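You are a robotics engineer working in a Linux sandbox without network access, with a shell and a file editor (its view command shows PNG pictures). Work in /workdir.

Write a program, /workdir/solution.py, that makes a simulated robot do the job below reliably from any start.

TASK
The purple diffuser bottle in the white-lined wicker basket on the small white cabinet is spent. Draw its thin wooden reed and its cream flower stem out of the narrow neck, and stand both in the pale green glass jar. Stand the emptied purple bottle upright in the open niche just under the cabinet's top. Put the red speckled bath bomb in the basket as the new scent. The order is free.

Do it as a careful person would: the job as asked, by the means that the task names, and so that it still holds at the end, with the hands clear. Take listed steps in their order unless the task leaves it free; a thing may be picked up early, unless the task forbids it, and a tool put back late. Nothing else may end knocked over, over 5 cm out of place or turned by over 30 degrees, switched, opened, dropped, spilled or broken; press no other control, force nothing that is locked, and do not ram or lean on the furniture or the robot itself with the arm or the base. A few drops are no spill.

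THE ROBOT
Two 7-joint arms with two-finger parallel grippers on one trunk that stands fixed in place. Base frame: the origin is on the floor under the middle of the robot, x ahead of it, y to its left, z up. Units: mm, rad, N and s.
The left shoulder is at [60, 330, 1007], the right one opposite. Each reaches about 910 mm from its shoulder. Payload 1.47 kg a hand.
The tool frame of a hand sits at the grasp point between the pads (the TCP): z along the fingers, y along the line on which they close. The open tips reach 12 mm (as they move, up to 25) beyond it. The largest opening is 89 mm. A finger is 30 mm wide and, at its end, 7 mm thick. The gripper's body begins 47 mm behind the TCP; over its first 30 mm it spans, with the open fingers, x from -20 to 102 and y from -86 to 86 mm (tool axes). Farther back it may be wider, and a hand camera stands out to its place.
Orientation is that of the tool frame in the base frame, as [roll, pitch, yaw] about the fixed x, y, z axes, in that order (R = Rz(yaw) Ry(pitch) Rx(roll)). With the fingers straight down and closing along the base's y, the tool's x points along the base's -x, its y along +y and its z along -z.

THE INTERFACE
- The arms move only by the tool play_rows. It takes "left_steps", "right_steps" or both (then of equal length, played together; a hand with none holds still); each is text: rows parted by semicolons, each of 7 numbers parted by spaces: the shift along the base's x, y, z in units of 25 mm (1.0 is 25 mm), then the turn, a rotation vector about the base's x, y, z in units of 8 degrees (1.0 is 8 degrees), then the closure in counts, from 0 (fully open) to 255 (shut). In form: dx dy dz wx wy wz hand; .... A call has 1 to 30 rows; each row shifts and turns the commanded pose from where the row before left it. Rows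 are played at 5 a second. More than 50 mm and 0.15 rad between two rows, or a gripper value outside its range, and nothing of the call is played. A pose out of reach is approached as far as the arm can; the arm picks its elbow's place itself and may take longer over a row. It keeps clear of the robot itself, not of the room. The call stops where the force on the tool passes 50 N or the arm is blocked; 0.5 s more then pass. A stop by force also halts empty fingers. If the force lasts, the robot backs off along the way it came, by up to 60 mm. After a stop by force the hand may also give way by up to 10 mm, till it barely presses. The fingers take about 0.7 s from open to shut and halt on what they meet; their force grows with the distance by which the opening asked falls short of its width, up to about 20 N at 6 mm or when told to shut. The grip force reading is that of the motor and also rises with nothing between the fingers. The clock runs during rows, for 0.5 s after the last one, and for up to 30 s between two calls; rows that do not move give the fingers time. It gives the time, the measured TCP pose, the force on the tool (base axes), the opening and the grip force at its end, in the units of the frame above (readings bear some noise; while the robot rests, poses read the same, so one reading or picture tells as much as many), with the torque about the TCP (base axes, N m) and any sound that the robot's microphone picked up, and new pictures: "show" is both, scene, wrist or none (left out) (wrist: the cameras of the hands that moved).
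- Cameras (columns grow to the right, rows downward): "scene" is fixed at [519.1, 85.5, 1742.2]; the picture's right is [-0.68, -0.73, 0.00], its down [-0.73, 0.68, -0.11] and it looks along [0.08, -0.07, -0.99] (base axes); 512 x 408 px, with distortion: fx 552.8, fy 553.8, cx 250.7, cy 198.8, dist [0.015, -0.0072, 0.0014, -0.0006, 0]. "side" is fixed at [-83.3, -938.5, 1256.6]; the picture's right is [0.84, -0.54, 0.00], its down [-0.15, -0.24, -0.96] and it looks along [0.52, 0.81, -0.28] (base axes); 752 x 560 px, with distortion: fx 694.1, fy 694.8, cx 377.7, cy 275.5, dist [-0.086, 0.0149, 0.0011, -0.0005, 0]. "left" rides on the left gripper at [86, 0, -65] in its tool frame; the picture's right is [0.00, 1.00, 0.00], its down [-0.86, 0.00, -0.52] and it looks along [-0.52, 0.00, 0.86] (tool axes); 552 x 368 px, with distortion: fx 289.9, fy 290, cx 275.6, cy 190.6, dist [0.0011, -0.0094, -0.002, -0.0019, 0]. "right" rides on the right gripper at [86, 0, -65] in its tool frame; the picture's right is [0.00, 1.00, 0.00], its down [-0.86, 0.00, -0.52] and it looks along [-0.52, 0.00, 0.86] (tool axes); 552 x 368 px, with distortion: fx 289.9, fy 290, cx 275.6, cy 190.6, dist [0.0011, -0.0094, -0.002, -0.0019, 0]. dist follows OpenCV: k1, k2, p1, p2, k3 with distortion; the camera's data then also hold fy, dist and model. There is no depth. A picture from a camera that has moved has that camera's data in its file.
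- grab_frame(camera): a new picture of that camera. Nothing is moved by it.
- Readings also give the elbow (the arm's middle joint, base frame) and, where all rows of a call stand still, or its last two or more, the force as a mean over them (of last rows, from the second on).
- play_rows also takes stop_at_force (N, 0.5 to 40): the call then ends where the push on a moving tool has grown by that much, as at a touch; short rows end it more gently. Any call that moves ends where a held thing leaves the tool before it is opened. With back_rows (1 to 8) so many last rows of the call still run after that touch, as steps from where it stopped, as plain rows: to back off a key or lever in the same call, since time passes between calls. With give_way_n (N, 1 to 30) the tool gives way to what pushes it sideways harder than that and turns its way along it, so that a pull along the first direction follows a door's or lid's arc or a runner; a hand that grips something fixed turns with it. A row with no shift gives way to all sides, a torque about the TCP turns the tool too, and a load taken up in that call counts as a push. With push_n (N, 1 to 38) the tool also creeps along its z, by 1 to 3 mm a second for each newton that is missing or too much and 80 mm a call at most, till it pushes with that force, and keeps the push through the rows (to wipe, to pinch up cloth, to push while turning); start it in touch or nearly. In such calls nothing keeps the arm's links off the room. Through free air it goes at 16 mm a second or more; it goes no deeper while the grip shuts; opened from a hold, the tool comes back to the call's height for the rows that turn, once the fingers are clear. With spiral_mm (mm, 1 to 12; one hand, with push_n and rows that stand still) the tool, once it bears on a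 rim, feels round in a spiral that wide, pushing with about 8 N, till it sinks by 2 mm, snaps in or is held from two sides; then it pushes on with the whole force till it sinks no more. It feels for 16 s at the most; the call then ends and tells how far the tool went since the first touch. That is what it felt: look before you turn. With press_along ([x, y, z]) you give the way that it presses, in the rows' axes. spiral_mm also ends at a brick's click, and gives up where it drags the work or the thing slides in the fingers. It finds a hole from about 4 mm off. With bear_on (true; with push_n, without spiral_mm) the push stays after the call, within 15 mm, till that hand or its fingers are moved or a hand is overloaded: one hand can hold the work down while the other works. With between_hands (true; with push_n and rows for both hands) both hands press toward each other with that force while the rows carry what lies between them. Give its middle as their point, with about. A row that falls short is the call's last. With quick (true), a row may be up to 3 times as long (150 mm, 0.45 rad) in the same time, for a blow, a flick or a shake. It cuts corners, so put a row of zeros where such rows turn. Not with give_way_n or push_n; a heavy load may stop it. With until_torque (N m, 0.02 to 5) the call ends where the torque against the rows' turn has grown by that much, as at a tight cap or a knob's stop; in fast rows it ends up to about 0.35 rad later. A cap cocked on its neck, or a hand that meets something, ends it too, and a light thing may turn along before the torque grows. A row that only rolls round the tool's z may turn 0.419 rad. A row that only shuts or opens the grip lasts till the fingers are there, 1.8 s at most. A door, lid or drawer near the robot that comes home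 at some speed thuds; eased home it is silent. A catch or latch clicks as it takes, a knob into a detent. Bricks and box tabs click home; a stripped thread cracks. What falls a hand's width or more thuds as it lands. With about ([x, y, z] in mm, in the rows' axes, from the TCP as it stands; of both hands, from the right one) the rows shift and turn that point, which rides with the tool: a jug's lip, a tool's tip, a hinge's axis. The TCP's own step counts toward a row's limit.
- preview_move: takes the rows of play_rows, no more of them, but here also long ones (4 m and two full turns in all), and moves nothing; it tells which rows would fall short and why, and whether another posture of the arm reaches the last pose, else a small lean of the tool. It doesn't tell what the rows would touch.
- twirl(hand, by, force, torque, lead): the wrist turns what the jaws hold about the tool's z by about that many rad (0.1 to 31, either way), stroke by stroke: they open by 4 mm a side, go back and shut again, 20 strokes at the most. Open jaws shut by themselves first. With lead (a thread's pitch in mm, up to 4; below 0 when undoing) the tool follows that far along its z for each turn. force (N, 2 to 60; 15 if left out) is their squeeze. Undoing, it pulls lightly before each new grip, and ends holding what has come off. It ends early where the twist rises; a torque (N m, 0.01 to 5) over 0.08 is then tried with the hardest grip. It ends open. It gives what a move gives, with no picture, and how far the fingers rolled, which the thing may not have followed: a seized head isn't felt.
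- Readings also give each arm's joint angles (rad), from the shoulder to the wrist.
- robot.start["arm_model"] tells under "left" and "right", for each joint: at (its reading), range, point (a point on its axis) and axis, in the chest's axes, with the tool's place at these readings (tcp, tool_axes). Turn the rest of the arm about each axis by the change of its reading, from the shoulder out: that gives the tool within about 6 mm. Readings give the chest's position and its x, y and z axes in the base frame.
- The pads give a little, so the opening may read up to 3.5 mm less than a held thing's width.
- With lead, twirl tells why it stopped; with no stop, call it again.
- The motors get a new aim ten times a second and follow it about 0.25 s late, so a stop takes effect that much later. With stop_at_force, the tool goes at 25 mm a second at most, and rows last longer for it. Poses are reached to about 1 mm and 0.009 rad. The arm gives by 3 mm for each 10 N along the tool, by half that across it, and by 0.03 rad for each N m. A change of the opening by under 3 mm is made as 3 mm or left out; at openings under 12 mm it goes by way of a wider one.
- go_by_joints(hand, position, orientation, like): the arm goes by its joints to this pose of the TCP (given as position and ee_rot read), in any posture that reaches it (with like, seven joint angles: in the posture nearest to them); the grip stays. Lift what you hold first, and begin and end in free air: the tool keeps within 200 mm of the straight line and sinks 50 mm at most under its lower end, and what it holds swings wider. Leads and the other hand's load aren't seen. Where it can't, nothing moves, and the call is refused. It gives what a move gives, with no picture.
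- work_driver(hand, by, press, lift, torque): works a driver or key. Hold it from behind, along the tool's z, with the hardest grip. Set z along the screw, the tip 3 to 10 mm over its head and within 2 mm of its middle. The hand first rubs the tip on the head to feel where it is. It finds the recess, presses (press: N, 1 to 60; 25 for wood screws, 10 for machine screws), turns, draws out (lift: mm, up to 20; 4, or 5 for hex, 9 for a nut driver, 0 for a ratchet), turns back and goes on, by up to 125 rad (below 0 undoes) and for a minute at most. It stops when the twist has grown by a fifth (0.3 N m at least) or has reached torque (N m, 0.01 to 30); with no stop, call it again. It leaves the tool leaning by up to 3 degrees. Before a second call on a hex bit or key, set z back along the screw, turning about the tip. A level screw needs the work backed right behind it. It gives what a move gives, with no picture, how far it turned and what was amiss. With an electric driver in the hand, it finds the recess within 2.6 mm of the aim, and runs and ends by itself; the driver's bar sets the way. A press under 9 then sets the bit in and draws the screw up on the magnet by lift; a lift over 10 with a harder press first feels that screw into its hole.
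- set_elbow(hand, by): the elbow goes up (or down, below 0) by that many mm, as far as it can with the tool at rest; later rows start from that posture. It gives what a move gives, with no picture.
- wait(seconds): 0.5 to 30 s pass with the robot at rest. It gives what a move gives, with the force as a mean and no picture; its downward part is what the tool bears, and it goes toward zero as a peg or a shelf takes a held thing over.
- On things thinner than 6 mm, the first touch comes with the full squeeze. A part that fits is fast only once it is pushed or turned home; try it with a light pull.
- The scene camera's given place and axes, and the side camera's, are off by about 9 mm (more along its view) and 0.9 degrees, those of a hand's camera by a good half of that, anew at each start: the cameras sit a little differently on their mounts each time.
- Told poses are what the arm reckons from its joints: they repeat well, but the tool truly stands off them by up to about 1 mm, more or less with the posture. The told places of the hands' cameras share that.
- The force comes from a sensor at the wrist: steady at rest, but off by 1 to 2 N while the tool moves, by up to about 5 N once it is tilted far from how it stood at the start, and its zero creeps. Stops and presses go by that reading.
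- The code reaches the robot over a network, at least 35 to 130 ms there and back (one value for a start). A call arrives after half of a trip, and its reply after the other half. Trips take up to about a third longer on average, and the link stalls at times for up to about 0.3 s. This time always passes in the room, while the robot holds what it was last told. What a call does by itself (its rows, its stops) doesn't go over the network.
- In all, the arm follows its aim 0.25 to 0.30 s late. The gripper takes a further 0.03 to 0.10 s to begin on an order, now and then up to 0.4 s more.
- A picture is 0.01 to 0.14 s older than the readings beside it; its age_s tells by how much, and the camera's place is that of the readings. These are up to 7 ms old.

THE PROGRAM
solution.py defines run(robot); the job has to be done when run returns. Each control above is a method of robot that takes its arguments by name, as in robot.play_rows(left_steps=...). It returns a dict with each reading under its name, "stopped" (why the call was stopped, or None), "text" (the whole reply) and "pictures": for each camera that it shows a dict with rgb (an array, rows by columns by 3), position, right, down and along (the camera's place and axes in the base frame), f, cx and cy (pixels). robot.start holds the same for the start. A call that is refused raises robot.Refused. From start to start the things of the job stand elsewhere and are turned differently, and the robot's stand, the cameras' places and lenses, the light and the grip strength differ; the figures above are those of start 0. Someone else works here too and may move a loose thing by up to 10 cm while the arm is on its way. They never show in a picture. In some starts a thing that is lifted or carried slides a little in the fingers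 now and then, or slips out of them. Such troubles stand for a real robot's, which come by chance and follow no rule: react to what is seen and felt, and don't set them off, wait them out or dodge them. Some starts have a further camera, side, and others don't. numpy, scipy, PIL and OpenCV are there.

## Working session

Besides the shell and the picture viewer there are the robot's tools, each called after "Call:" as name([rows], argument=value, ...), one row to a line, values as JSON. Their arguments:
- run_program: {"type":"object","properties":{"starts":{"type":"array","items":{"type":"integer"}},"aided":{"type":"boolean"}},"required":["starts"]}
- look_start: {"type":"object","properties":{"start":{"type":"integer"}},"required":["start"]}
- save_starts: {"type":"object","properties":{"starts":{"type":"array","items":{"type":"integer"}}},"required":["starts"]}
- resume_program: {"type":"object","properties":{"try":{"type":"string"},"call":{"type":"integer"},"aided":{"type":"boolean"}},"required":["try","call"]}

Start 0 reads:
clock: 0.0
left_position: [342.5, 190.8, 1142.2]
left_ee_rot: [-3.141, 0.0, -3.141]
left_wrist_force: [0.0, 0.0, 0.0]
left_wrist_torque: [0.0, 0.0, 0.0]
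left_grip_width: 88.8
left_grip_force: 0.1
left_joint angles: [1.185, -0.604, -0.466, 2.002, -0.26, 1.688, -2.381]
left_elbow: [34.1, 457.0, 1275.0]
right_position: [355.4, -165.0, 1147.7]
right_ee_rot: [3.14, -0.003, 3.138]
right_wrist_force: [0.0, 0.0, 0.0]
right_wrist_torque: [0.0, 0.0, 0.0]
right_grip_width: 88.8
right_grip_force: 0.0
right_joint angles: [1.072, -0.478, -0.394, 1.93, -0.176, 1.658, -2.435]
right_elbow: [34.1, -420.0, 1289.1]
chest position: [0.0, -0.1, 1006.9]
chest axes: [[1.0, 0.0, 0.0], [0.0, 1.0, 0.0], [0.0, 0.0, 1.0]]
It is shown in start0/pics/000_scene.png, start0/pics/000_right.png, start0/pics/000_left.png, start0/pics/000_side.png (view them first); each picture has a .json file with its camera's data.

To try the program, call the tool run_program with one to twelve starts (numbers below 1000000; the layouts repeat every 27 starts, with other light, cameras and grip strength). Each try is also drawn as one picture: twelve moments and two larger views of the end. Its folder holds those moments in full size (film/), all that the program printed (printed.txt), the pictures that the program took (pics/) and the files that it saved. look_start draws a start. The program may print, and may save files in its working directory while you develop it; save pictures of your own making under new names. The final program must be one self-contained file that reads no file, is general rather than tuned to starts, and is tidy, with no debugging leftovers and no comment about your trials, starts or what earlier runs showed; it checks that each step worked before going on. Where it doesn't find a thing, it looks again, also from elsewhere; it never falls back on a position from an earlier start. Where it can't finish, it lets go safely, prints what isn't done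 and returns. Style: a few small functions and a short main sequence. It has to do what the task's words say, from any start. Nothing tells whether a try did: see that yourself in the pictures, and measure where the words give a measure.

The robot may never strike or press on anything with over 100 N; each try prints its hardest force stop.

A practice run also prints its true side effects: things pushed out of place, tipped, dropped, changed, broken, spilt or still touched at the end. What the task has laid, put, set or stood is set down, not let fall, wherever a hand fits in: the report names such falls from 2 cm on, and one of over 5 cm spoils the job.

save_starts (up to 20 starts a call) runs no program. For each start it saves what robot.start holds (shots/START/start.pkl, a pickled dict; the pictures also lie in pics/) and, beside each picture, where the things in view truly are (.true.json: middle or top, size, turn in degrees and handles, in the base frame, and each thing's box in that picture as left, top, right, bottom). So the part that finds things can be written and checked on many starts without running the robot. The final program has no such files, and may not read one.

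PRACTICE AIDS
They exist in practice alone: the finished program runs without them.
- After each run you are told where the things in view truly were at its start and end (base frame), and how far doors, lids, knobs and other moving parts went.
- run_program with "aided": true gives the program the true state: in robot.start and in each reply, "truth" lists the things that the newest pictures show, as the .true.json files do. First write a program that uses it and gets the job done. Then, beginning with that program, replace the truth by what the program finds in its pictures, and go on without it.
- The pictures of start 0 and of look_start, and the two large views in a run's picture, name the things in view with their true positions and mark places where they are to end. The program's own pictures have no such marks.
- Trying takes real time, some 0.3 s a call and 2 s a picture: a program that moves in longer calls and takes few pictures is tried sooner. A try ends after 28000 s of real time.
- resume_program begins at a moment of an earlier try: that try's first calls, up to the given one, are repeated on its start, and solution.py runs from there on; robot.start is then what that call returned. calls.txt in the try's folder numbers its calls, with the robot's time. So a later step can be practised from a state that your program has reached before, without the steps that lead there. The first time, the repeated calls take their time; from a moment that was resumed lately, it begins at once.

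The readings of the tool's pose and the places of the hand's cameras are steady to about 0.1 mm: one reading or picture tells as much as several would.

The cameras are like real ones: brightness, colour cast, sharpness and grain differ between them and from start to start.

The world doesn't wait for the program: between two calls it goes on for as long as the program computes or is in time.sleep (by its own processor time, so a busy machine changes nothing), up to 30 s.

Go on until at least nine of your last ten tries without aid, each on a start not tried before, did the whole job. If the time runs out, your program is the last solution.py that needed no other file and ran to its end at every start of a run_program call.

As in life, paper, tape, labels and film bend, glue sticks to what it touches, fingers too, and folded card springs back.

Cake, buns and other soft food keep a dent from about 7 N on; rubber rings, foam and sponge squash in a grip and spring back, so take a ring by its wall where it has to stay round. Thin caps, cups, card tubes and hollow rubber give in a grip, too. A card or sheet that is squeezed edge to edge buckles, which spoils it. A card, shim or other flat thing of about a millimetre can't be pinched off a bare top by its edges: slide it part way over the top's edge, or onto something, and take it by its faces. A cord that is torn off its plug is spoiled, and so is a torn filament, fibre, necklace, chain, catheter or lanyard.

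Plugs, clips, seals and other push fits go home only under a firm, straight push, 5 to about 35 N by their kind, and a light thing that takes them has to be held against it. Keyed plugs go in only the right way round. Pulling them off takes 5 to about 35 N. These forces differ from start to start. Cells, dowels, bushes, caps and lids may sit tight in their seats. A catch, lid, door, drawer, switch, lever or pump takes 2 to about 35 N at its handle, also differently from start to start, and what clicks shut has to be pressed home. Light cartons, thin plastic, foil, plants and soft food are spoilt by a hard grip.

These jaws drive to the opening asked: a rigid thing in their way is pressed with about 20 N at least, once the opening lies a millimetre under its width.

```bash
cd /workdir; ls -laR . | head -50; cat start0/pics/*.json; nproc; free -g; python3 -c "import cv2, scipy, numpy; print(cv2.__version__, scipy.__version__, numpy.__version__)"; pip list 2>/dev/null
```

```text
.:
total 16
drwxr-xr-x  4 agent agent 4096 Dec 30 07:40 .
drwxr-xr-x 22 root  root  4096 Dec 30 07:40 ..
drwxr-xr-x  2 agent agent 4096 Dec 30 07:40 pics
drwxr-xr-x  3 agent agent 4096 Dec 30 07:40 start0

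./pics:
total 8
drwxr-xr-x 2 agent agent 4096 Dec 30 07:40 .
drwxr-xr-x 4 agent agent 4096 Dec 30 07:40 ..

./start0:
total 12
drwxr-xr-x 3 agent agent 4096 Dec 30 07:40 .
drwxr-xr-x 4 agent agent 4096 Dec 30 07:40 ..
drwxr-xr-x 2 agent agent 4096 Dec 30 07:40 pics

./start0/pics:
total 1360
drwxr-xr-x 2 agent agent   4096 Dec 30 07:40 .
drwxr-xr-x 3 agent agent   4096 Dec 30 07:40 ..
-rw-r--r-- 1 agent agent    272 Jan  1  1970 000_left.json
-rw-r--r-- 1 agent agent 302933 Jan  1  1970 000_left.png
-rw-r--r-- 1 agent agent    274 Jan  1  1970 000_right.json
-rw-r--r-- 1 agent agent 239339 Jan  1  1970 000_right.png
-rw-r--r-- 1 agent agent    272 Jan  1  1970 000_scene.json
-rw-r--r-- 1 agent agent 305447 Jan  1  1970 000_scene.png
-rw-r--r-- 1 agent agent    273 Jan  1  1970 000_side.json
-rw-r--r-- 1 agent agent 512166 Jan  1  1970 000_side.png
{"position": [256.1, 190.2, 1206.9], "right": [-0.0008, 1.0, 0.0003], "down": [0.8567, 0.0006, 0.5159], "along": [0.5159, 0.0007, -0.8567], "f": 289.9, "cx": 275.6, "cy": 190.6, "fy": 290.0, "dist": [0.0011, -0.0094, -0.002, -0.0019, 0], "model": "radial", "age_s": 0.047}{"position": [269.9, -164.9, 1212.9], "right": [0.0034, 1.0, 0.0007], "down": [0.8581, -0.0033, 0.5136], "along": [0.5136, -0.0012, -0.8581], "f": 289.9, "cx": 275.6, "cy": 190.6, "fy": 290.0, "dist": [0.0011, -0.0094, -0.002, -0.0019, 0], "model": "radial", "age_s": 0.036}{"position": [519.1, 85.5, 1742.2], "right": [-0.6839, -0.7296, 0.0], "down": [-0.7254, 0.68, -0.1062], "along": [0.0775, -0.0727, -0.9943], "f": 552.8, "cx": 250.7, "cy": 198.8, "fy": 553.8, "dist": [0.015, -0.0072, 0.0014, -0.0006, 0], "model": "radial", "age_s": 0.058}{"position": [-83.3, -938.5, 1256.6], "right": [0.8431, -0.5377, 0.0], "down": [-0.152, -0.2384, -0.9592], "along": [0.5157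, 0.8088, -0.2827], "f": 694.1, "cx": 377.7, "cy": 275.5, "fy": 694.8, "dist": [-0.086, 0.0149, 0.0011, -0.0005, 0], "model": "radial", "age_s": 0.06}2
               total        used        free      shared  buff/cache   available
Mem:               3           0           3           0           0           3
Swap:              0           0           0
4.12.0 1.16.1 2.3.5
```

View /workdir/start0/pics/000_scene.png

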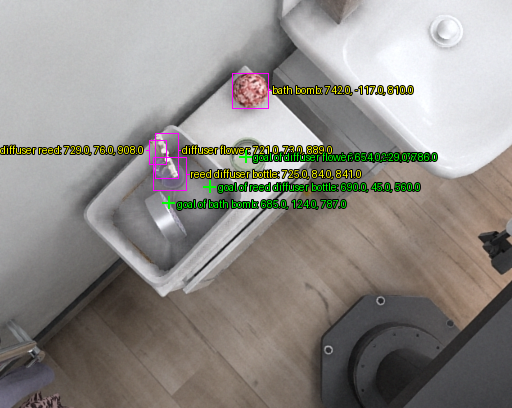

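View /workdir/start0/pics/000_side.png

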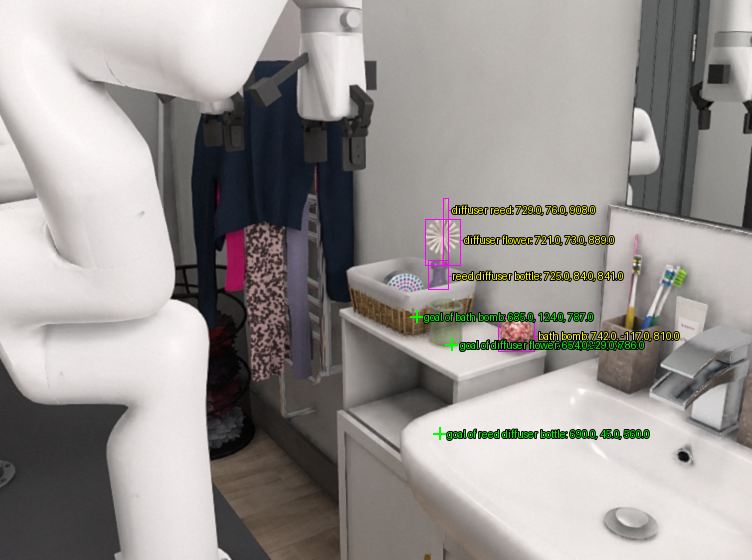

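View /workdir/start0/pics/000_left.png

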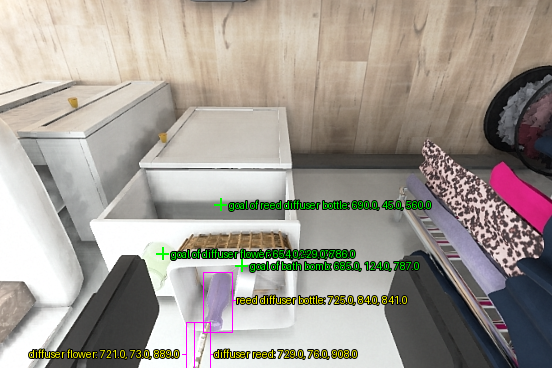

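View /workdir/start0/pics/000_right.png

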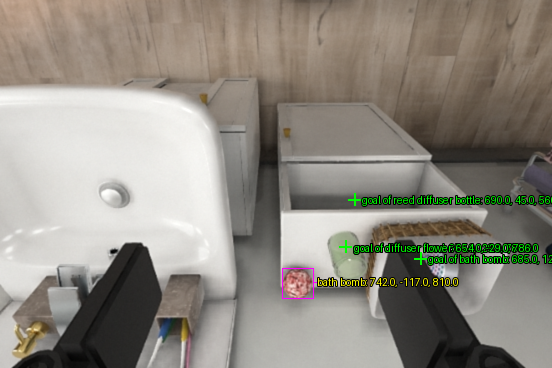

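Call:
save_starts(starts=[0,1,2,3,4,5,6,7,8,9,10,11,12,13,14,15,16,17,18,19])

```text
shots/0: start.pkl, pics/000_scene.true.json, pics/000_right.true.json, pics/000_left.true.json, pics/000_side.true.json
shots/1: start.pkl, pics/000_scene.true.json, pics/000_right.true.json, pics/000_left.true.json, pics/000_side.true.json
shots/2: start.pkl, pics/000_scene.true.json, pics/000_right.true.json, pics/000_left.true.json, pics/000_side.true.json
shots/3: start.pkl, pics/000_scene.true.json, pics/000_right.true.json, pics/000_left.true.json, pics/000_side.true.json
shots/4: start.pkl, pics/000_scene.true.json, pics/000_right.true.json, pics/000_left.true.json, pics/000_side.true.json
shots/5: start.pkl, pics/000_scene.true.json, pics/000_right.true.json, pics/000_left.true.json, pics/000_side.true.json
shots/6: start.pkl, pics/000_scene.true.json, pics/000_right.true.json, pics/000_left.true.json, pics/000_side.true.json
shots/7: start.pkl, pics/000_scene.true.json, pics/000_right.true.json, pics/000_left.true.json, pics/000_side.true.json
shots/8: start.pkl, pics/000_scene.true.json, pics/000_right.true.json, pics/000_left.true.json, pics/000_side.true.json
shots/9: start.pkl, pics/000_scene.true.json, pics/000_right.true.json, pics/000_left.true.json, pics/000_side.true.json
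shots/10: start.pkl, pics/000_scene.true.json, pics/000_right.true.json, pics/000_left.true.json, pics/000_side.true.json
shots/11: start.pkl, pics/000_scene.true.json, pics/000_right.true.json, pics/000_left.true.json, pics/000_side.true.json
shots/12: start.pkl, pics/000_scene.true.json, pics/000_right.true.json, pics/000_left.true.json, pics/000_side.true.json
shots/13: start.pkl, pics/000_scene.true.json, pics/000_right.true.json, pics/000_left.true.json, pics/000_side.true.json
shots/14: start.pkl, pics/000_scene.true.json, pics/000_right.true.json, pics/000_left.true.json, pics/000_side.true.json
shots/15: start.pkl, pics/000_scene.true.json, pics/000_right.true.json, pics/000_left.true.json, pics/000_side.true.json
shots/16: start.pkl, pics/000_scene.true.json, pics/000_right.true.json, pics/000_left.true.json, pics/000_side.true.json
shots/17: start.pkl, pics/000_scene.true.json, pics/000_right.true.json, pics/000_left.true.json, pics/000_side.true.json
shots/18: start.pkl, pics/000_scene.true.json, pics/000_right.true.json, pics/000_left.true.json, pics/000_side.true.json
shots/19: start.pkl, pics/000_scene.true.json, pics/000_right.true.json, pics/000_left.true.json, pics/000_side.true.json
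```

Call:
save_starts(starts=[20,21,22,23,24,25,26])

```text
shots/20: start.pkl, pics/000_scene.true.json, pics/000_right.true.json, pics/000_left.true.json, pics/000_side.true.json
shots/21: start.pkl, pics/000_scene.true.json, pics/000_right.true.json, pics/000_left.true.json, pics/000_side.true.json
shots/22: start.pkl, pics/000_scene.true.json, pics/000_right.true.json, pics/000_left.true.json, pics/000_side.true.json
shots/23: start.pkl, pics/000_scene.true.json, pics/000_right.true.json, pics/000_left.true.json, pics/000_side.true.json
shots/24: start.pkl, pics/000_scene.true.json, pics/000_right.true.json, pics/000_left.true.json, pics/000_side.true.json
shots/25: start.pkl, pics/000_scene.true.json, pics/000_right.true.json, pics/000_left.true.json, pics/000_side.true.json
shots/26: start.pkl, pics/000_scene.true.json, pics/000_right.true.json, pics/000_left.true.json, pics/000_side.true.json
```

```bash
cd /workdir; ls shots/0 shots/0/pics; cat shots/0/pics/000_scene.true.json; echo; cat shots/0/pics/000_left.true.json; echo; python3 -c "
import pickle
d=pickle.load(open('shots/0/start.pkl','rb'))
for k,v in d.items():
    if k!='pictures': print(k,':',v)
for k,v in d['pictures'].items(): print(k,{a:(b.shape if a=='rgb' else b) for a,b in v.items()})
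"
```

```text
shots/0:
pics
start.pkl

shots/0/pics:
000_left.json
000_left.png
000_left.true.json
000_right.json
000_right.png
000_right.true.json
000_scene.json
000_scene.png
000_scene.true.json
000_side.json
000_side.png
000_side.true.json
{"time_s": 0.0, "things": [{"name": "diffuser reed", "centre": [729.0, 76.0, 908.0], "size": [3.0, 3.0, 231.0], "yaw": 25.0, "tilt": 2, "foot_top_z": [793.0, 1024.0], "box": [149, 140, 166, 164]}, {"name": "cutting jar", "top": [654.0, -29.0, 786.0], "size": [40.0, 40.0], "yaw": -105.0}, {"name": "diffuser flower", "centre": [721.0, 73.0, 889.0], "size": [68.0, 9.0, 192.0], "yaw": -20.0, "tilt": 2, "foot_top_z": [793.0, 985.0], "box": [155, 133, 178, 178]}, {"name": "reed diffuser bottle", "centre": [725.0, 84.0, 841.0], "size": [44.0, 44.0, 108.0], "yaw": -20.0, "tilt": 0, "foot_top_z": [787.0, 895.0], "box": [153, 157, 186, 190]}, {"name": "side cabinet niche", "top": [690.0, 45.0, 560.0], "size": [320.0, 170.0], "yaw": -90.0}, {"name": "bath bomb", "centre": [742.0, -117.0, 810.0], "size": [60.0, 60.0, 57.0], "yaw": 85.0, "tilt": 0, "foot_top_z": [782.0, 839.0], "box": [232, 73, 268, 108]}, {"name": "wicker basket", "top": [685.0, 124.0, 787.0], "size": [140.0, 170.0], "yaw": 0.0}]}
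{"time_s": 0.0, "things": [{"name": "diffuser reed", "centre": [729.0, 76.0, 908.0], "size": [3.0, 3.0, 231.0], "yaw": 25.0, "tilt": 2, "foot_top_z": [793.0, 1024.0], "box": [194, 322, 210, 384]}, {"name": "cutting jar", "top": [654.0, -29.0, 786.0], "size": [40.0, 40.0], "yaw": -105.0}, {"name": "diffuser flower", "centre": [721.0, 73.0, 889.0], "size": [68.0, 9.0, 192.0], "yaw": -20.0, "tilt": 2, "foot_top_z": [793.0, 985.0], "box": [186, 322, 210, 382]}, {"name": "reed diffuser bottle", "centre": [725.0, 84.0, 841.0], "size": [44.0, 44.0, 108.0], "yaw": -20.0, "tilt": 0, "foot_top_z": [787.0, 895.0], "box": [203, 272, 232, 332]}, {"name": "side cabinet niche", "top": [690.0, 45.0, 560.0], "size": [320.0, 170.0], "yaw": -90.0}, {"name": "bath bomb", "centre": [742.0, -117.0, 810.0], "size": [60.0, 60.0, 57.0], "yaw": 85.0, "tilt": 0, "foot_top_z": [782.0, 839.0]}, {"name": "wicker basket", "top": [685.0, 124.0, 787.0], "size": [140.0, 170.0], "yaw": 0.0}]}
stopped : None
text : clock: 0.0
left_position: [342.5, 190.8, 1142.2]
left_ee_rot: [-3.141, 0.0, -3.141]
left_wrist_force: [0.0, 0.0, 0.0]
left_wrist_torque: [0.0, 0.0, 0.0]
left_grip_width: 88.8
left_grip_force: 0.1
left_joint angles: [1.185, -0.604, -0.466, 2.002, -0.26, 1.688, -2.381]
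left_elbow: [34.1, 457.0, 1275.0]
right_position: [355.4, -165.0, 1147.7]
right_ee_rot: [3.14, -0.003, 3.138]
right_wrist_force: [0.0, 0.0, 0.0]
right_wrist_torque: [0.0, 0.0, 0.0]
right_grip_width: 88.8
right_grip_force: 0.0
right_joint angles: [1.072, -0.478, -0.394, 1.93, -0.176, 1.658, -2.435]
right_elbow: [34.1, -420.0, 1289.1]
chest position: [0.0, -0.1, 1006.9]
chest axes: [[1.0, 0.0, 0.0], [0.0, 1.0, 0.0], [0.0, 0.0, 1.0]]
clock : 0.0
left_position : [342.5, 190.8, 1142.2]
left_ee_rot : [-3.141, 0.0, -3.141]
left_wrist_force : [0.0, 0.0, 0.0]
left_wrist_torque : [0.0, 0.0, 0.0]
left_grip_width : 88.8
left_grip_force : 0.1
left_joint angles : [1.185, -0.604, -0.466, 2.002, -0.26, 1.688, -2.381]
left_elbow : [34.1, 457.0, 1275.0]
right_position : [355.4, -165.0, 1147.7]
right_ee_rot : [3.14, -0.003, 3.138]
right_wrist_force : [0.0, 0.0, 0.0]
right_wrist_torque : [0.0, 0.0, 0.0]
right_grip_width : 88.8
right_grip_force : 0.0
right_joint angles : [1.072, -0.478, -0.394, 1.93, -0.176, 1.658, -2.435]
right_elbow : [34.1, -420.0, 1289.1]
chest position : [0.0, -0.1, 1006.9]
chest axes : [[1.0, 0.0, 0.0], [0.0, 1.0, 0.0], [0.0, 0.0, 1.0]]
arm_model : {'left': {'at': [1.18455, -0.60441, -0.466, 2.00277, -0.26023, 1.68808, -2.37976], 'range': [[-3.05433, 3.05433], [-2.02458, 2.05949], [-3.05433, 3.05433], [-0.05236, 3.15905], [-3.05433, 3.05433], [-1.65806, 3.10669], [-3.05433, 3.05433]], 'point': [[60.0, 330.0, 0.0], [60.0, 330.0, 0.0], [-2.7, 484.2, 241.1], [33.7, 457.4, 267.7], [287.4, 243.2, 382.1], [287.4, 243.2, 382.1], [342.4, 190.8, 285.0]], 'axis': [[0.0, 0.0, -1.0], [0.9263, 0.3767, 0.0], [0.2141, -0.5264, -0.8228], [0.6882, 0.6791, -0.2553], [-0.7191, 0.685, -0.1166], [0.6897, 0.7241, 0.0003], [0.0001, -0.0005, 1.0]], 'slides': [False, False, False, False, False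, False, False], 'tcp': [342.4, 190.9, 135.2], 'tool_axes': [[-1.0, -0.0007, 0.0001], [-0.0007, 1.0, 0.0005], [-0.0001, 0.0005, -1.0]]}, 'right': {'at': [1.07216, -0.47805, -0.39462, 1.92999, -0.17558, 1.65771, -2.43508], 'range': [[-3.05433, 3.05433], [-2.02458, 2.05949], [-3.05433, 3.05433], [-0.05236, 3.15905], [-3.05433, 3.05433], [-1.65806, 3.10669], [-3.05433, 3.05433]], 'point': [[60.0, -330.0, 0.0], [60.0, -330.0, 0.0], [-4.5, -448.4, 260.1], [33.8, -420.3, 282.4], [298.2, -214.5, 387.7], [298.2, -214.5, 387.7], [355.9, -165.2, 290.6]], 'axis': [[0.0, 0.0, 1.0], [-0.8783, 0.4782, 0.0], [-0.22, -0.4041, 0.8879], [-0.6475, 0.7412, 0.1769], [0.7604, 0.6438, 0.0856], [-0.6464, 0.763, 0.003], [-0.0029, 0.0014, -1.0]], 'slides': [False, False, False, False, False, False, False], 'tcp': [355.4, -165.0, 140.9], 'tool_axes': [[-1.0, 0.0037, 0.0029], [0.0037, 1.0, 0.0014], [-0.0029, 0.0014, -1.0]]}}
scene {'position': array([ 519.1,   85.5, 1742.2]), 'right': array([-0.6839, -0.7296,  0.    ]), 'down': array([-0.7254,  0.68  , -0.1062]), 'along': array([ 0.0775, -0.0727, -0.9943]), 'f': 552.8, 'cx': 250.7, 'cy': 198.8, 'fy': 553.8, 'dist': array([ 0.015 , -0.0072,  0.0014, -0.0006,  0.    ]), 'model': 'radial', 'age_s': 0.058, 'rgb': (408, 512, 3)}
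right {'position': array([ 269.9, -164.9, 1212.9]), 'right': array([3.4e-03, 1.0e+00, 7.0e-04]), 'down': array([ 0.8581, -0.0033,  0.5136]), 'along': array([ 0.5136, -0.0012, -0.8581]), 'f': 289.9, 'cx': 275.6, 'cy': 190.6, 'fy': 290.0, 'dist': array([ 0.0011, -0.0094, -0.002 , -0.0019,  0.    ]), 'model': 'radial', 'age_s': 0.036, 'rgb': (368, 552, 3)}
left {'position': array([ 256.1,  190.2, 1206.9]), 'right': array([-8.e-04,  1.e+00,  3.e-04]), 'down': array([8.567e-01, 6.000e-04, 5.159e-01]), 'along': array([ 5.159e-01,  7.000e-04, -8.567e-01]), 'f': 289.9, 'cx': 275.6, 'cy': 190.6, 'fy': 290.0, 'dist': array([ 0.0011, -0.0094, -0.002 , -0.0019,  0.    ]), 'model': 'radial', 'age_s': 0.047, 'rgb': (368, 552, 3)}
side {'position': array([ -83.3, -938.5, 1256.6]), 'right': array([ 0.8431, -0.5377,  0.    ]), 'down': array([-0.152 , -0.2384, -0.9592]), 'along': array([ 0.5157,  0.8088, -0.2827]), 'f': 694.1, 'cx': 377.7, 'cy': 275.5, 'fy': 694.8, 'dist': array([-0.086 ,  0.0149,  0.0011, -0.0005,  0.    ]), 'model': 'radial', 'age_s': 0.06, 'rgb': (560, 752, 3)}
```

```bash
cd /workdir; cat > /tmp/tab.py <<'E'
import pickle,json,glob
for s in range(27):
    d=pickle.load(open(f'shots/{s}/start.pkl','rb'))
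    T={}
    for f in glob.glob(f'shots/{s}/pics/*.true.json'):
        for t in json.load(open(f))['things']: T[t['name']]=t
    print(s,list(d['pictures']),d['left_position'],d['right_position'],d['chest position'], d['pictures']['scene']['position'], d['pictures']['scene']['rgb'].shape,d['pictures']['left']['rgb'].shape)
    print('   ',' | '.join(f"{n.split()[-1]} {[int(v) for v in t.get('centre',t.get('top'))]} {[int(v) for v in t['size']]} y{t['yaw']:.0f} t{t.get('tilt','')}" for n,t in sorted(T.items())))
E
python3 /tmp/tab.py
```

```text
0 ['scene', 'right', 'left', 'side'] [342.5, 190.8, 1142.2] [355.4, -165.0, 1147.7] [0.0, -0.1, 1006.9] [ 519.1   85.5 1742.2] (408, 512, 3) (368, 552, 3)
    bomb [742, -117, 810] [60, 60, 57] y85 t0 | jar [654, -29, 786] [40, 40] y-105 t | flower [721, 73, 889] [68, 9, 192] y-20 t2 | reed [729, 76, 908] [3, 3, 231] y25 t2 | bottle [725, 84, 841] [44, 44, 108] y-20 t0 | niche [690, 45, 560] [320, 170] y-90 t | basket [685, 124, 787] [140, 170] y0 t
1 ['scene', 'right', 'left', 'side'] [319.3, 226.8, 1137.5] [379.4, -97.1, 1094.4] [-0.0, 0.1, 1007.1] [ 569.1  399.4 1686.4] (408, 512, 3) (368, 552, 3)
    bomb [740, -39, 810] [60, 60, 57] y79 t0 | jar [611, -43, 820] [60, 60, 75] y92 t0 | flower [721, 151, 889] [68, 9, 192] y-20 t2 | reed [729, 154, 908] [3, 3, 231] y25 t2 | bottle [725, 162, 841] [44, 44, 108] y-20 t0 | niche [690, 95, 560] [320, 170] y-90 t
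2 ['scene', 'right', 'left', 'side'] [357.0, 161.0, 1133.2] [376.7, -105.3, 1098.8] [-0.0, 0.0, 1007.1] [ 762.4  228.1 1729.9] (408, 512, 3) (368, 552, 3)
    bomb [806, -109, 810] [60, 60, 57] y4 t0 | jar [722, -87, 820] [60, 60, 75] y81 t0 | flower [821, 72, 889] [68, 9, 192] y-20 t2 | reed [829, 75, 908] [3, 3, 231] y25 t2 | bottle [825, 83, 841] [44, 44, 108] y-20 t0 | niche [790, 45, 560] [320, 170] y-90 t
3 ['scene', 'right', 'left', 'side'] [413.8, 206.8, 1124.1] [368.2, -131.7, 1160.9] [0.0, 0.2, 1006.8] [ 581.2 -282.7 1696.9] (408, 512, 3) (368, 552, 3)
    bomb [821, -101, 810] [60, 60, 57] y-89 t0 | jar [720, -25, 786] [40, 40] y-6 t | flower [821, 74, 889] [68, 9, 192] y-20 t2 | reed [829, 77, 908] [3, 3, 231] y25 t2 | bottle [825, 85, 841] [44, 44, 108] y-20 t0 | niche [790, 45, 560] [320, 170] y-90 t | basket [785, 125, 787] [140, 170] y0 t
4 ['scene', 'right', 'left', 'side'] [414.2, 207.1, 1150.5] [350.5, -174.0, 1130.8] [0.0, -0.1, 1007.0] [ 513.9   50.  1721.2] (408, 512, 3) (368, 552, 3)
    bomb [744, -107, 810] [60, 60, 57] y123 t0 | jar [651, -54, 786] [40, 40] y-66 t | flower [721, 51, 889] [68, 9, 192] y-20 t2 | reed [729, 54, 908] [3, 3, 231] y25 t2 | tin [675, 117, 829] [88, 28, 84] y-12 t0 | bottle [725, 62, 841] [44, 44, 108] y-20 t0 | niche [690, -5, 560] [320, 170] y-90 t | basket [685, 102, 826] [170, 200, 88] y3 t0
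5 ['scene', 'right', 'left', 'side'] [372.7, 120.1, 1092.2] [363.9, -143.6, 1113.0] [0.1, -0.1, 1007.1] [ 415.8   91.6 1728.8] (408, 512, 3) (368, 552, 3)
    bomb [777, -95, 810] [60, 60, 57] y9 t0 | jar [668, -125, 820] [60, 60, 75] y0 t0 | flower [771, 17, 889] [68, 9, 192] y-20 t2 | reed [779, 20, 908] [3, 3, 231] y25 t2 | tin [725, 83, 829] [88, 28, 84] y-12 t0 | bottle [775, 28, 841] [44, 44, 108] y-20 t0 | niche [740, 45, 560] [320, 170] y-90 t | basket [735, 68, 787] [140, 170] y0 t
6 ['scene', 'right', 'left', 'side'] [362.2, 148.0, 1094.0] [362.8, -148.1, 1103.3] [-0.1, 0.0, 1006.9] [ 303.2 -314.4 2002.4] (408, 512, 3) (368, 552, 3)
    bomb [809, -117, 810] [60, 60, 57] y62 t0 | jar [702, -37, 786] [40, 40] y-134 t | flower [771, 85, 889] [68, 9, 192] y-20 t2 | reed [779, 88, 908] [3, 3, 231] y25 t2 | tin [725, 151, 829] [88, 28, 84] y-12 t0 | bottle [775, 96, 841] [44, 44, 108] y-20 t0 | niche [740, 45, 560] [320, 170] y-90 t | basket [735, 136, 787] [140, 170] y0 t
7 ['scene', 'right', 'left', 'side'] [368.3, 132.7, 1179.8] [354.9, -166.1, 1169.9] [0.0, -0.0, 1006.9] [ 499.1   33.2 1736.9] (408, 512, 3) (368, 552, 3)
    bomb [752, -91, 810] [60, 60, 57] y-165 t0 | jar [654, -100, 786] [40, 40] y76 t | flower [721, 15, 889] [68, 9, 192] y-20 t2 | reed [729, 18, 908] [3, 3, 231] y25 t2 | bottle [725, 26, 841] [44, 44, 108] y-20 t0 | niche [690, 45, 560] [320, 170] y-90 t | basket [685, 66, 787] [140, 170] y0 t
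8 ['scene', 'right', 'left', 'side'] [356.4, 162.2, 1168.2] [352.8, -169.5, 1188.0] [-0.0, 0.1, 1007.2] [ 459.2 -207.2 1706.8] (408, 512, 3) (368, 552, 3)
    bomb [666, -69, 810] [60, 60, 57] y162 t0 | jar [760, -162, 786] [40, 40] y6 t | flower [771, 64, 889] [68, 9, 192] y-20 t2 | reed [779, 67, 908] [3, 3, 231] y25 t2 | bottle [775, 75, 841] [44, 44, 108] y-20 t0 | niche [740, -5, 560] [320, 170] y-90 t | basket [735, 115, 787] [140, 170] y0 t
9 ['scene', 'right', 'left', 'side'] [354.0, 167.3, 1126.5] [377.0, -106.2, 1090.1] [-0.1, -0.2, 1007.0] [ 429.  -209.5 1698.4] (408, 512, 3) (368, 552, 3)
    bomb [791, -101, 810] [60, 60, 57] y179 t0 | jar [688, -55, 820] [60, 60, 75] y-92 t0 | flower [771, 65, 889] [68, 9, 192] y-20 t2 | reed [779, 68, 908] [3, 3, 231] y25 t2 | bottle [775, 76, 841] [44, 44, 108] y-20 t0 | niche [740, 45, 560] [320, 170] y-90 t | basket [735, 116, 787] [140, 170] y0 t
10 ['scene', 'right', 'left', 'side'] [340.4, 194.2, 1114.9] [383.1, -79.8, 1132.2] [-0.3, 0.1, 1006.9] [ 415.2 -125.4 1689.8] (408, 512, 3) (368, 552, 3)
    bomb [703, -25, 810] [60, 60, 57] y-27 t0 | jar [618, 10, 820] [60, 60, 75] y0 t0 | flower [721, 152, 889] [68, 9, 192] y-20 t2 | reed [729, 155, 908] [3, 3, 231] y25 t2 | tin [675, 218, 829] [88, 28, 84] y-12 t0 | bottle [725, 163, 841] [44, 44, 108] y-20 t0 | niche [690, 95, 560] [320, 170] y-90 t | basket [685, 203, 787] [140, 170] y0 t
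11 ['scene', 'right', 'left', 'side'] [369.7, 128.5, 1106.7] [356.5, -161.5, 1135.8] [-0.2, 0.0, 1006.9] [ 321.2 -425.  1993.7] (408, 512, 3) (368, 552, 3)
    bomb [740, -169, 810] [60, 60, 57] y0 t0 | jar [662, -172, 820] [60, 60, 75] y179 t0 | flower [721, -35, 889] [68, 9, 192] y-20 t2 | reed [729, -32, 908] [3, 3, 231] y25 t2 | tin [675, 31, 829] [88, 28, 84] y-12 t0 | bottle [725, -24, 841] [44, 44, 108] y-20 t0 | niche [690, -5, 560] [320, 170] y-90 t | basket [685, 16, 826] [170, 200, 88] y3 t0
12 ['scene', 'right', 'left', 'side'] [355.1, 164.9, 1132.8] [375.9, -108.8, 1091.0] [0.0, -0.1, 1007.2] [ 505.1  101.  1737.6] (408, 512, 3) (368, 552, 3)
    bomb [800, -51, 810] [60, 60, 57] y94 t0 | jar [673, -47, 820] [60, 60, 75] y-134 t0 | flower [771, 71, 889] [68, 9, 192] y-20 t2 | reed [779, 74, 908] [3, 3, 231] y25 t2 | bottle [775, 82, 841] [44, 44, 108] y-20 t0 | niche [740, 45, 560] [320, 170] y-90 t | basket [735, 122, 787] [140, 170] y0 t
13 ['scene', 'right', 'left', 'side'] [423.4, 186.7, 1082.8] [382.5, -83.6, 1161.7] [0.2, -0.2, 1006.9] [ 542.7 -226.  1685.6] (408, 512, 3) (368, 552, 3)
    bomb [782, -95, 810] [60, 60, 57] y-30 t0 | jar [676, -65, 820] [60, 60, 75] y-164 t0 | flower [771, 109, 889] [68, 9, 192] y-20 t2 | reed [779, 112, 908] [3, 3, 231] y25 t2 | tin [725, 175, 829] [88, 28, 84] y-12 t0 | bottle [775, 120, 841] [44, 44, 108] y-20 t0 | niche [740, 45, 560] [320, 170] y-90 t | basket [735, 160, 826] [170, 200, 88] y3 t0
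14 ['scene', 'right', 'left', 'side'] [409.3, 215.8, 1135.8] [369.8, -129.5, 1174.3] [0.1, 0.1, 1007.1] [ 488.4  288.4 1682.9] (408, 512, 3) (368, 552, 3)
    bomb [771, -103, 810] [60, 60, 57] y-136 t0 | jar [669, -165, 786] [40, 40] y-26 t | flower [771, 26, 889] [68, 9, 192] y-20 t2 | reed [779, 29, 908] [3, 3, 231] y25 t2 | bottle [775, 37, 841] [44, 44, 108] y-20 t0 | niche [740, -5, 560] [320, 170] y-90 t
15 ['scene', 'right', 'left', 'side'] [359.3, 155.9, 1097.1] [373.5, -117.4, 1161.7] [0.1, 0.0, 1007.3] [ 339.8  384.3 1666.5] (408, 512, 3) (368, 552, 3)
    bomb [640, -70, 810] [60, 60, 57] y0 t0 | jar [527, -52, 820] [60, 60, 75] y23 t0 | flower [621, 64, 889] [68, 9, 192] y-20 t2 | reed [629, 67, 908] [3, 3, 231] y25 t2 | tin [575, 130, 829] [88, 28, 84] y-12 t0 | bottle [625, 75, 841] [44, 44, 108] y-20 t0 | niche [590, 95, 560] [320, 170] y-90 t | cleaner [677, -270, 913] [6, 6, 215] y1 t14 | toothbrush [675, -319, 898] [12, 18, 186] y29 t17 | basket [585, 115, 826] [170, 200, 88] y3 t0
16 ['scene', 'right', 'left', 'side'] [356.2, 162.6, 1138.6] [379.0, -98.6, 1167.5] [0.1, -0.2, 1007.1] [ 537.2  348.8 1702.4] (408, 512, 3) (368, 552, 3)
    bomb [812, -112, 810] [60, 60, 57] y60 t0 | jar [750, -13, 786] [40, 40] y-85 t | flower [821, 87, 889] [68, 9, 192] y-20 t2 | reed [829, 90, 908] [3, 3, 231] y25 t2 | bottle [825, 98, 841] [44, 44, 108] y-20 t0 | niche [790, 45, 560] [320, 170] y-90 t
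17 ['scene', 'right', 'left', 'side'] [338.3, 198.1, 1160.2] [374.7, -113.5, 1146.2] [-0.1, -0.1, 1007.0] [ 708.2  218.1 1725.4] (408, 512, 3) (368, 552, 3)
    bomb [791, -114, 810] [60, 60, 57] y121 t0 | jar [672, -107, 820] [60, 60, 75] y-84 t0 | flower [771, 78, 889] [68, 9, 192] y-20 t2 | reed [779, 81, 908] [3, 3, 231] y25 t2 | bottle [775, 89, 841] [44, 44, 108] y-20 t0 | niche [740, 45, 560] [320, 170] y-90 t
18 ['scene', 'right', 'left', 'side'] [412.9, 208.8, 1081.3] [367.9, -134.3, 1138.6] [0.0, -0.0, 1007.2] [ 512.5 -259.4 1688.9] (408, 512, 3) (368, 552, 3)
    bomb [724, -125, 810] [60, 60, 57] y-5 t0 | jar [688, -12, 820] [60, 60, 75] y18 t0 | flower [771, 96, 889] [68, 9, 192] y-20 t2 | reed [779, 99, 908] [3, 3, 231] y25 t2 | tin [725, 162, 829] [88, 28, 84] y-12 t0 | bottle [775, 107, 841] [44, 44, 108] y-20 t0 | niche [740, 45, 560] [320, 170] y-90 t | basket [735, 147, 826] [170, 200, 88] y3 t0
19 ['scene', 'right', 'left', 'side'] [359.2, 156.0, 1168.2] [381.2, -89.7, 1139.1] [-0.1, 0.0, 1007.1] [ 484.    77.5 1736.7] (408, 512, 3) (368, 552, 3)
    bomb [751, -32, 810] [60, 60, 57] y73 t0 | jar [666, -40, 820] [60, 60, 75] y87 t0 | flower [771, 75, 889] [68, 9, 192] y-20 t2 | reed [779, 78, 908] [3, 3, 231] y25 t2 | bottle [775, 86, 841] [44, 44, 108] y-20 t0 | niche [740, 45, 560] [320, 170] y-90 t | basket [735, 126, 787] [140, 170] y0 t
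20 ['scene', 'right', 'left', 'side'] [357.6, 158.5, 1141.5] [371.8, -124.0, 1145.5] [-0.1, 0.1, 1007.0] [ 606.4  250.6 1720.8] (408, 512, 3) (368, 552, 3)
    bomb [782, -37, 810] [60, 60, 57] y-97 t0 | jar [698, -48, 786] [40, 40] y-97 t | flower [771, 73, 889] [68, 9, 192] y-20 t2 | reed [779, 76, 908] [3, 3, 231] y25 t2 | bottle [775, 84, 841] [44, 44, 108] y-20 t0 | niche [740, 45, 560] [320, 170] y-90 t
21 ['scene', 'right', 'left', 'side'] [418.8, 196.6, 1132.1] [350.7, -174.6, 1104.7] [-0.0, 0.0, 1006.8] [ 294.4 -333.1 2014.5] (408, 512, 3) (368, 552, 3)
    bomb [771, -165, 810] [60, 60, 57] y51 t0 | jar [668, -79, 820] [60, 60, 75] y0 t0 | flower [771, 63, 889] [68, 9, 192] y-20 t2 | reed [779, 66, 908] [3, 3, 231] y25 t2 | tin [725, 129, 829] [88, 28, 84] y-12 t0 | bottle [775, 74, 841] [44, 44, 108] y-20 t0 | niche [740, -5, 560] [320, 170] y-90 t | basket [735, 114, 787] [140, 170] y0 t
22 ['scene', 'right', 'left', 'side'] [368.5, 279.8, 1114.7] [374.5, -114.2, 1180.0] [0.0, -0.1, 1007.0] [ 535.8  131.4 1728.2] (408, 512, 3) (368, 552, 3)
    bomb [758, -14, 810] [60, 60, 57] y-100 t0 | jar [614, 26, 786] [40, 40] y-8 t | flower [721, 130, 889] [68, 9, 192] y-20 t2 | reed [729, 133, 908] [3, 3, 231] y25 t2 | tin [675, 196, 829] [88, 28, 84] y-12 t0 | bottle [725, 141, 841] [44, 44, 108] y-20 t0 | niche [690, 95, 560] [320, 170] y-90 t | basket [685, 181, 826] [170, 200, 88] y3 t0
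23 ['scene', 'right', 'left', 'side'] [354.2, 167.5, 1167.4] [365.6, -140.1, 1176.9] [0.0, 0.0, 1007.0] [ 401.5 -158.2 1702.8] (408, 512, 3) (368, 552, 3)
    bomb [840, -86, 810] [60, 60, 57] y29 t0 | jar [729, -98, 786] [40, 40] y-50 t | flower [821, 109, 889] [68, 9, 192] y-20 t2 | reed [829, 112, 908] [3, 3, 231] y25 t2 | bottle [825, 120, 841] [44, 44, 108] y-20 t0 | niche [790, 45, 560] [320, 170] y-90 t | basket [785, 160, 787] [140, 170] y0 t
24 ['scene', 'right', 'left', 'side'] [396.7, 238.1, 1110.2] [361.6, -150.0, 1136.7] [-0.0, -0.1, 1007.0] [ 473.4  120.2 1728.3] (408, 512, 3) (368, 552, 3)
    bomb [774, -87, 810] [60, 60, 57] y46 t0 | jar [671, -81, 786] [40, 40] y-155 t | flower [771, 82, 889] [68, 9, 192] y-20 t2 | reed [779, 85, 908] [3, 3, 231] y25 t2 | tin [725, 148, 829] [88, 28, 84] y-12 t0 | bottle [775, 93, 841] [44, 44, 108] y-20 t0 | niche [740, 45, 560] [320, 170] y-90 t | basket [735, 133, 787] [140, 170] y0 t
25 ['scene', 'right', 'left', 'side'] [346.4, 182.6, 1188.6] [364.5, -143.0, 1185.1] [-0.0, 0.1, 1006.9] [ 283.1 -308.1 2026.8] (408, 512, 3) (368, 552, 3)
    bomb [798, -169, 810] [60, 60, 57] y-147 t0 | jar [696, -89, 786] [40, 40] y153 t | flower [771, 62, 889] [68, 9, 192] y-20 t2 | reed [779, 65, 908] [3, 3, 231] y25 t2 | bottle [775, 73, 841] [44, 44, 108] y-20 t0 | niche [740, -5, 560] [320, 170] y-90 t | basket [735, 113, 787] [140, 170] y0 t
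26 ['scene', 'right', 'left', 'side'] [354.3, 167.8, 1126.7] [378.3, -100.2, 1177.0] [0.0, -0.0, 1007.2] [ 455.1  192.4 1731.2] (408, 512, 3) (368, 552, 3)
    bomb [812, -8, 810] [60, 60, 57] y-85 t0 | jar [794, -111, 786] [40, 40] y68 t | flower [821, 106, 889] [68, 9, 192] y-20 t2 | reed [829, 109, 908] [3, 3, 231] y25 t2 | bottle [825, 117, 841] [44, 44, 108] y-20 t0 | niche [790, 45, 560] [320, 170] y-90 t | basket [785, 157, 787] [140, 170] y0 t
```

```bash
cd /workdir; mkdir -p v; cat > /tmp/m.py <<'E'
import pickle,cv2,numpy as np
for cam in ['scene','left','right','side']:
  for part,rng in enumerate([range(0,12),range(12,27)]):
    ims=[]
    for s in rng:
        d=pickle.load(open(f'shots/{s}/start.pkl','rb'))
        if cam not in d['pictures']: continue
        im=cv2.resize(d['pictures'][cam]['rgb'][:,:,::-1].copy(),(480,360),interpolation=cv2.INTER_AREA)
        cv2.putText(im,str(s),(5,25),0,0.8,(0,0,255),2); ims.append(im)
    while len(ims)%4: ims.append(ims[0]*0)
    cv2.imwrite(f'v/m_{cam}{part}.jpg',np.vstack([np.hstack(ims[i:i+4]) for i in range(0,len(ims),4)]))
E
python3 /tmp/m.py
```

```text
(no output)
```

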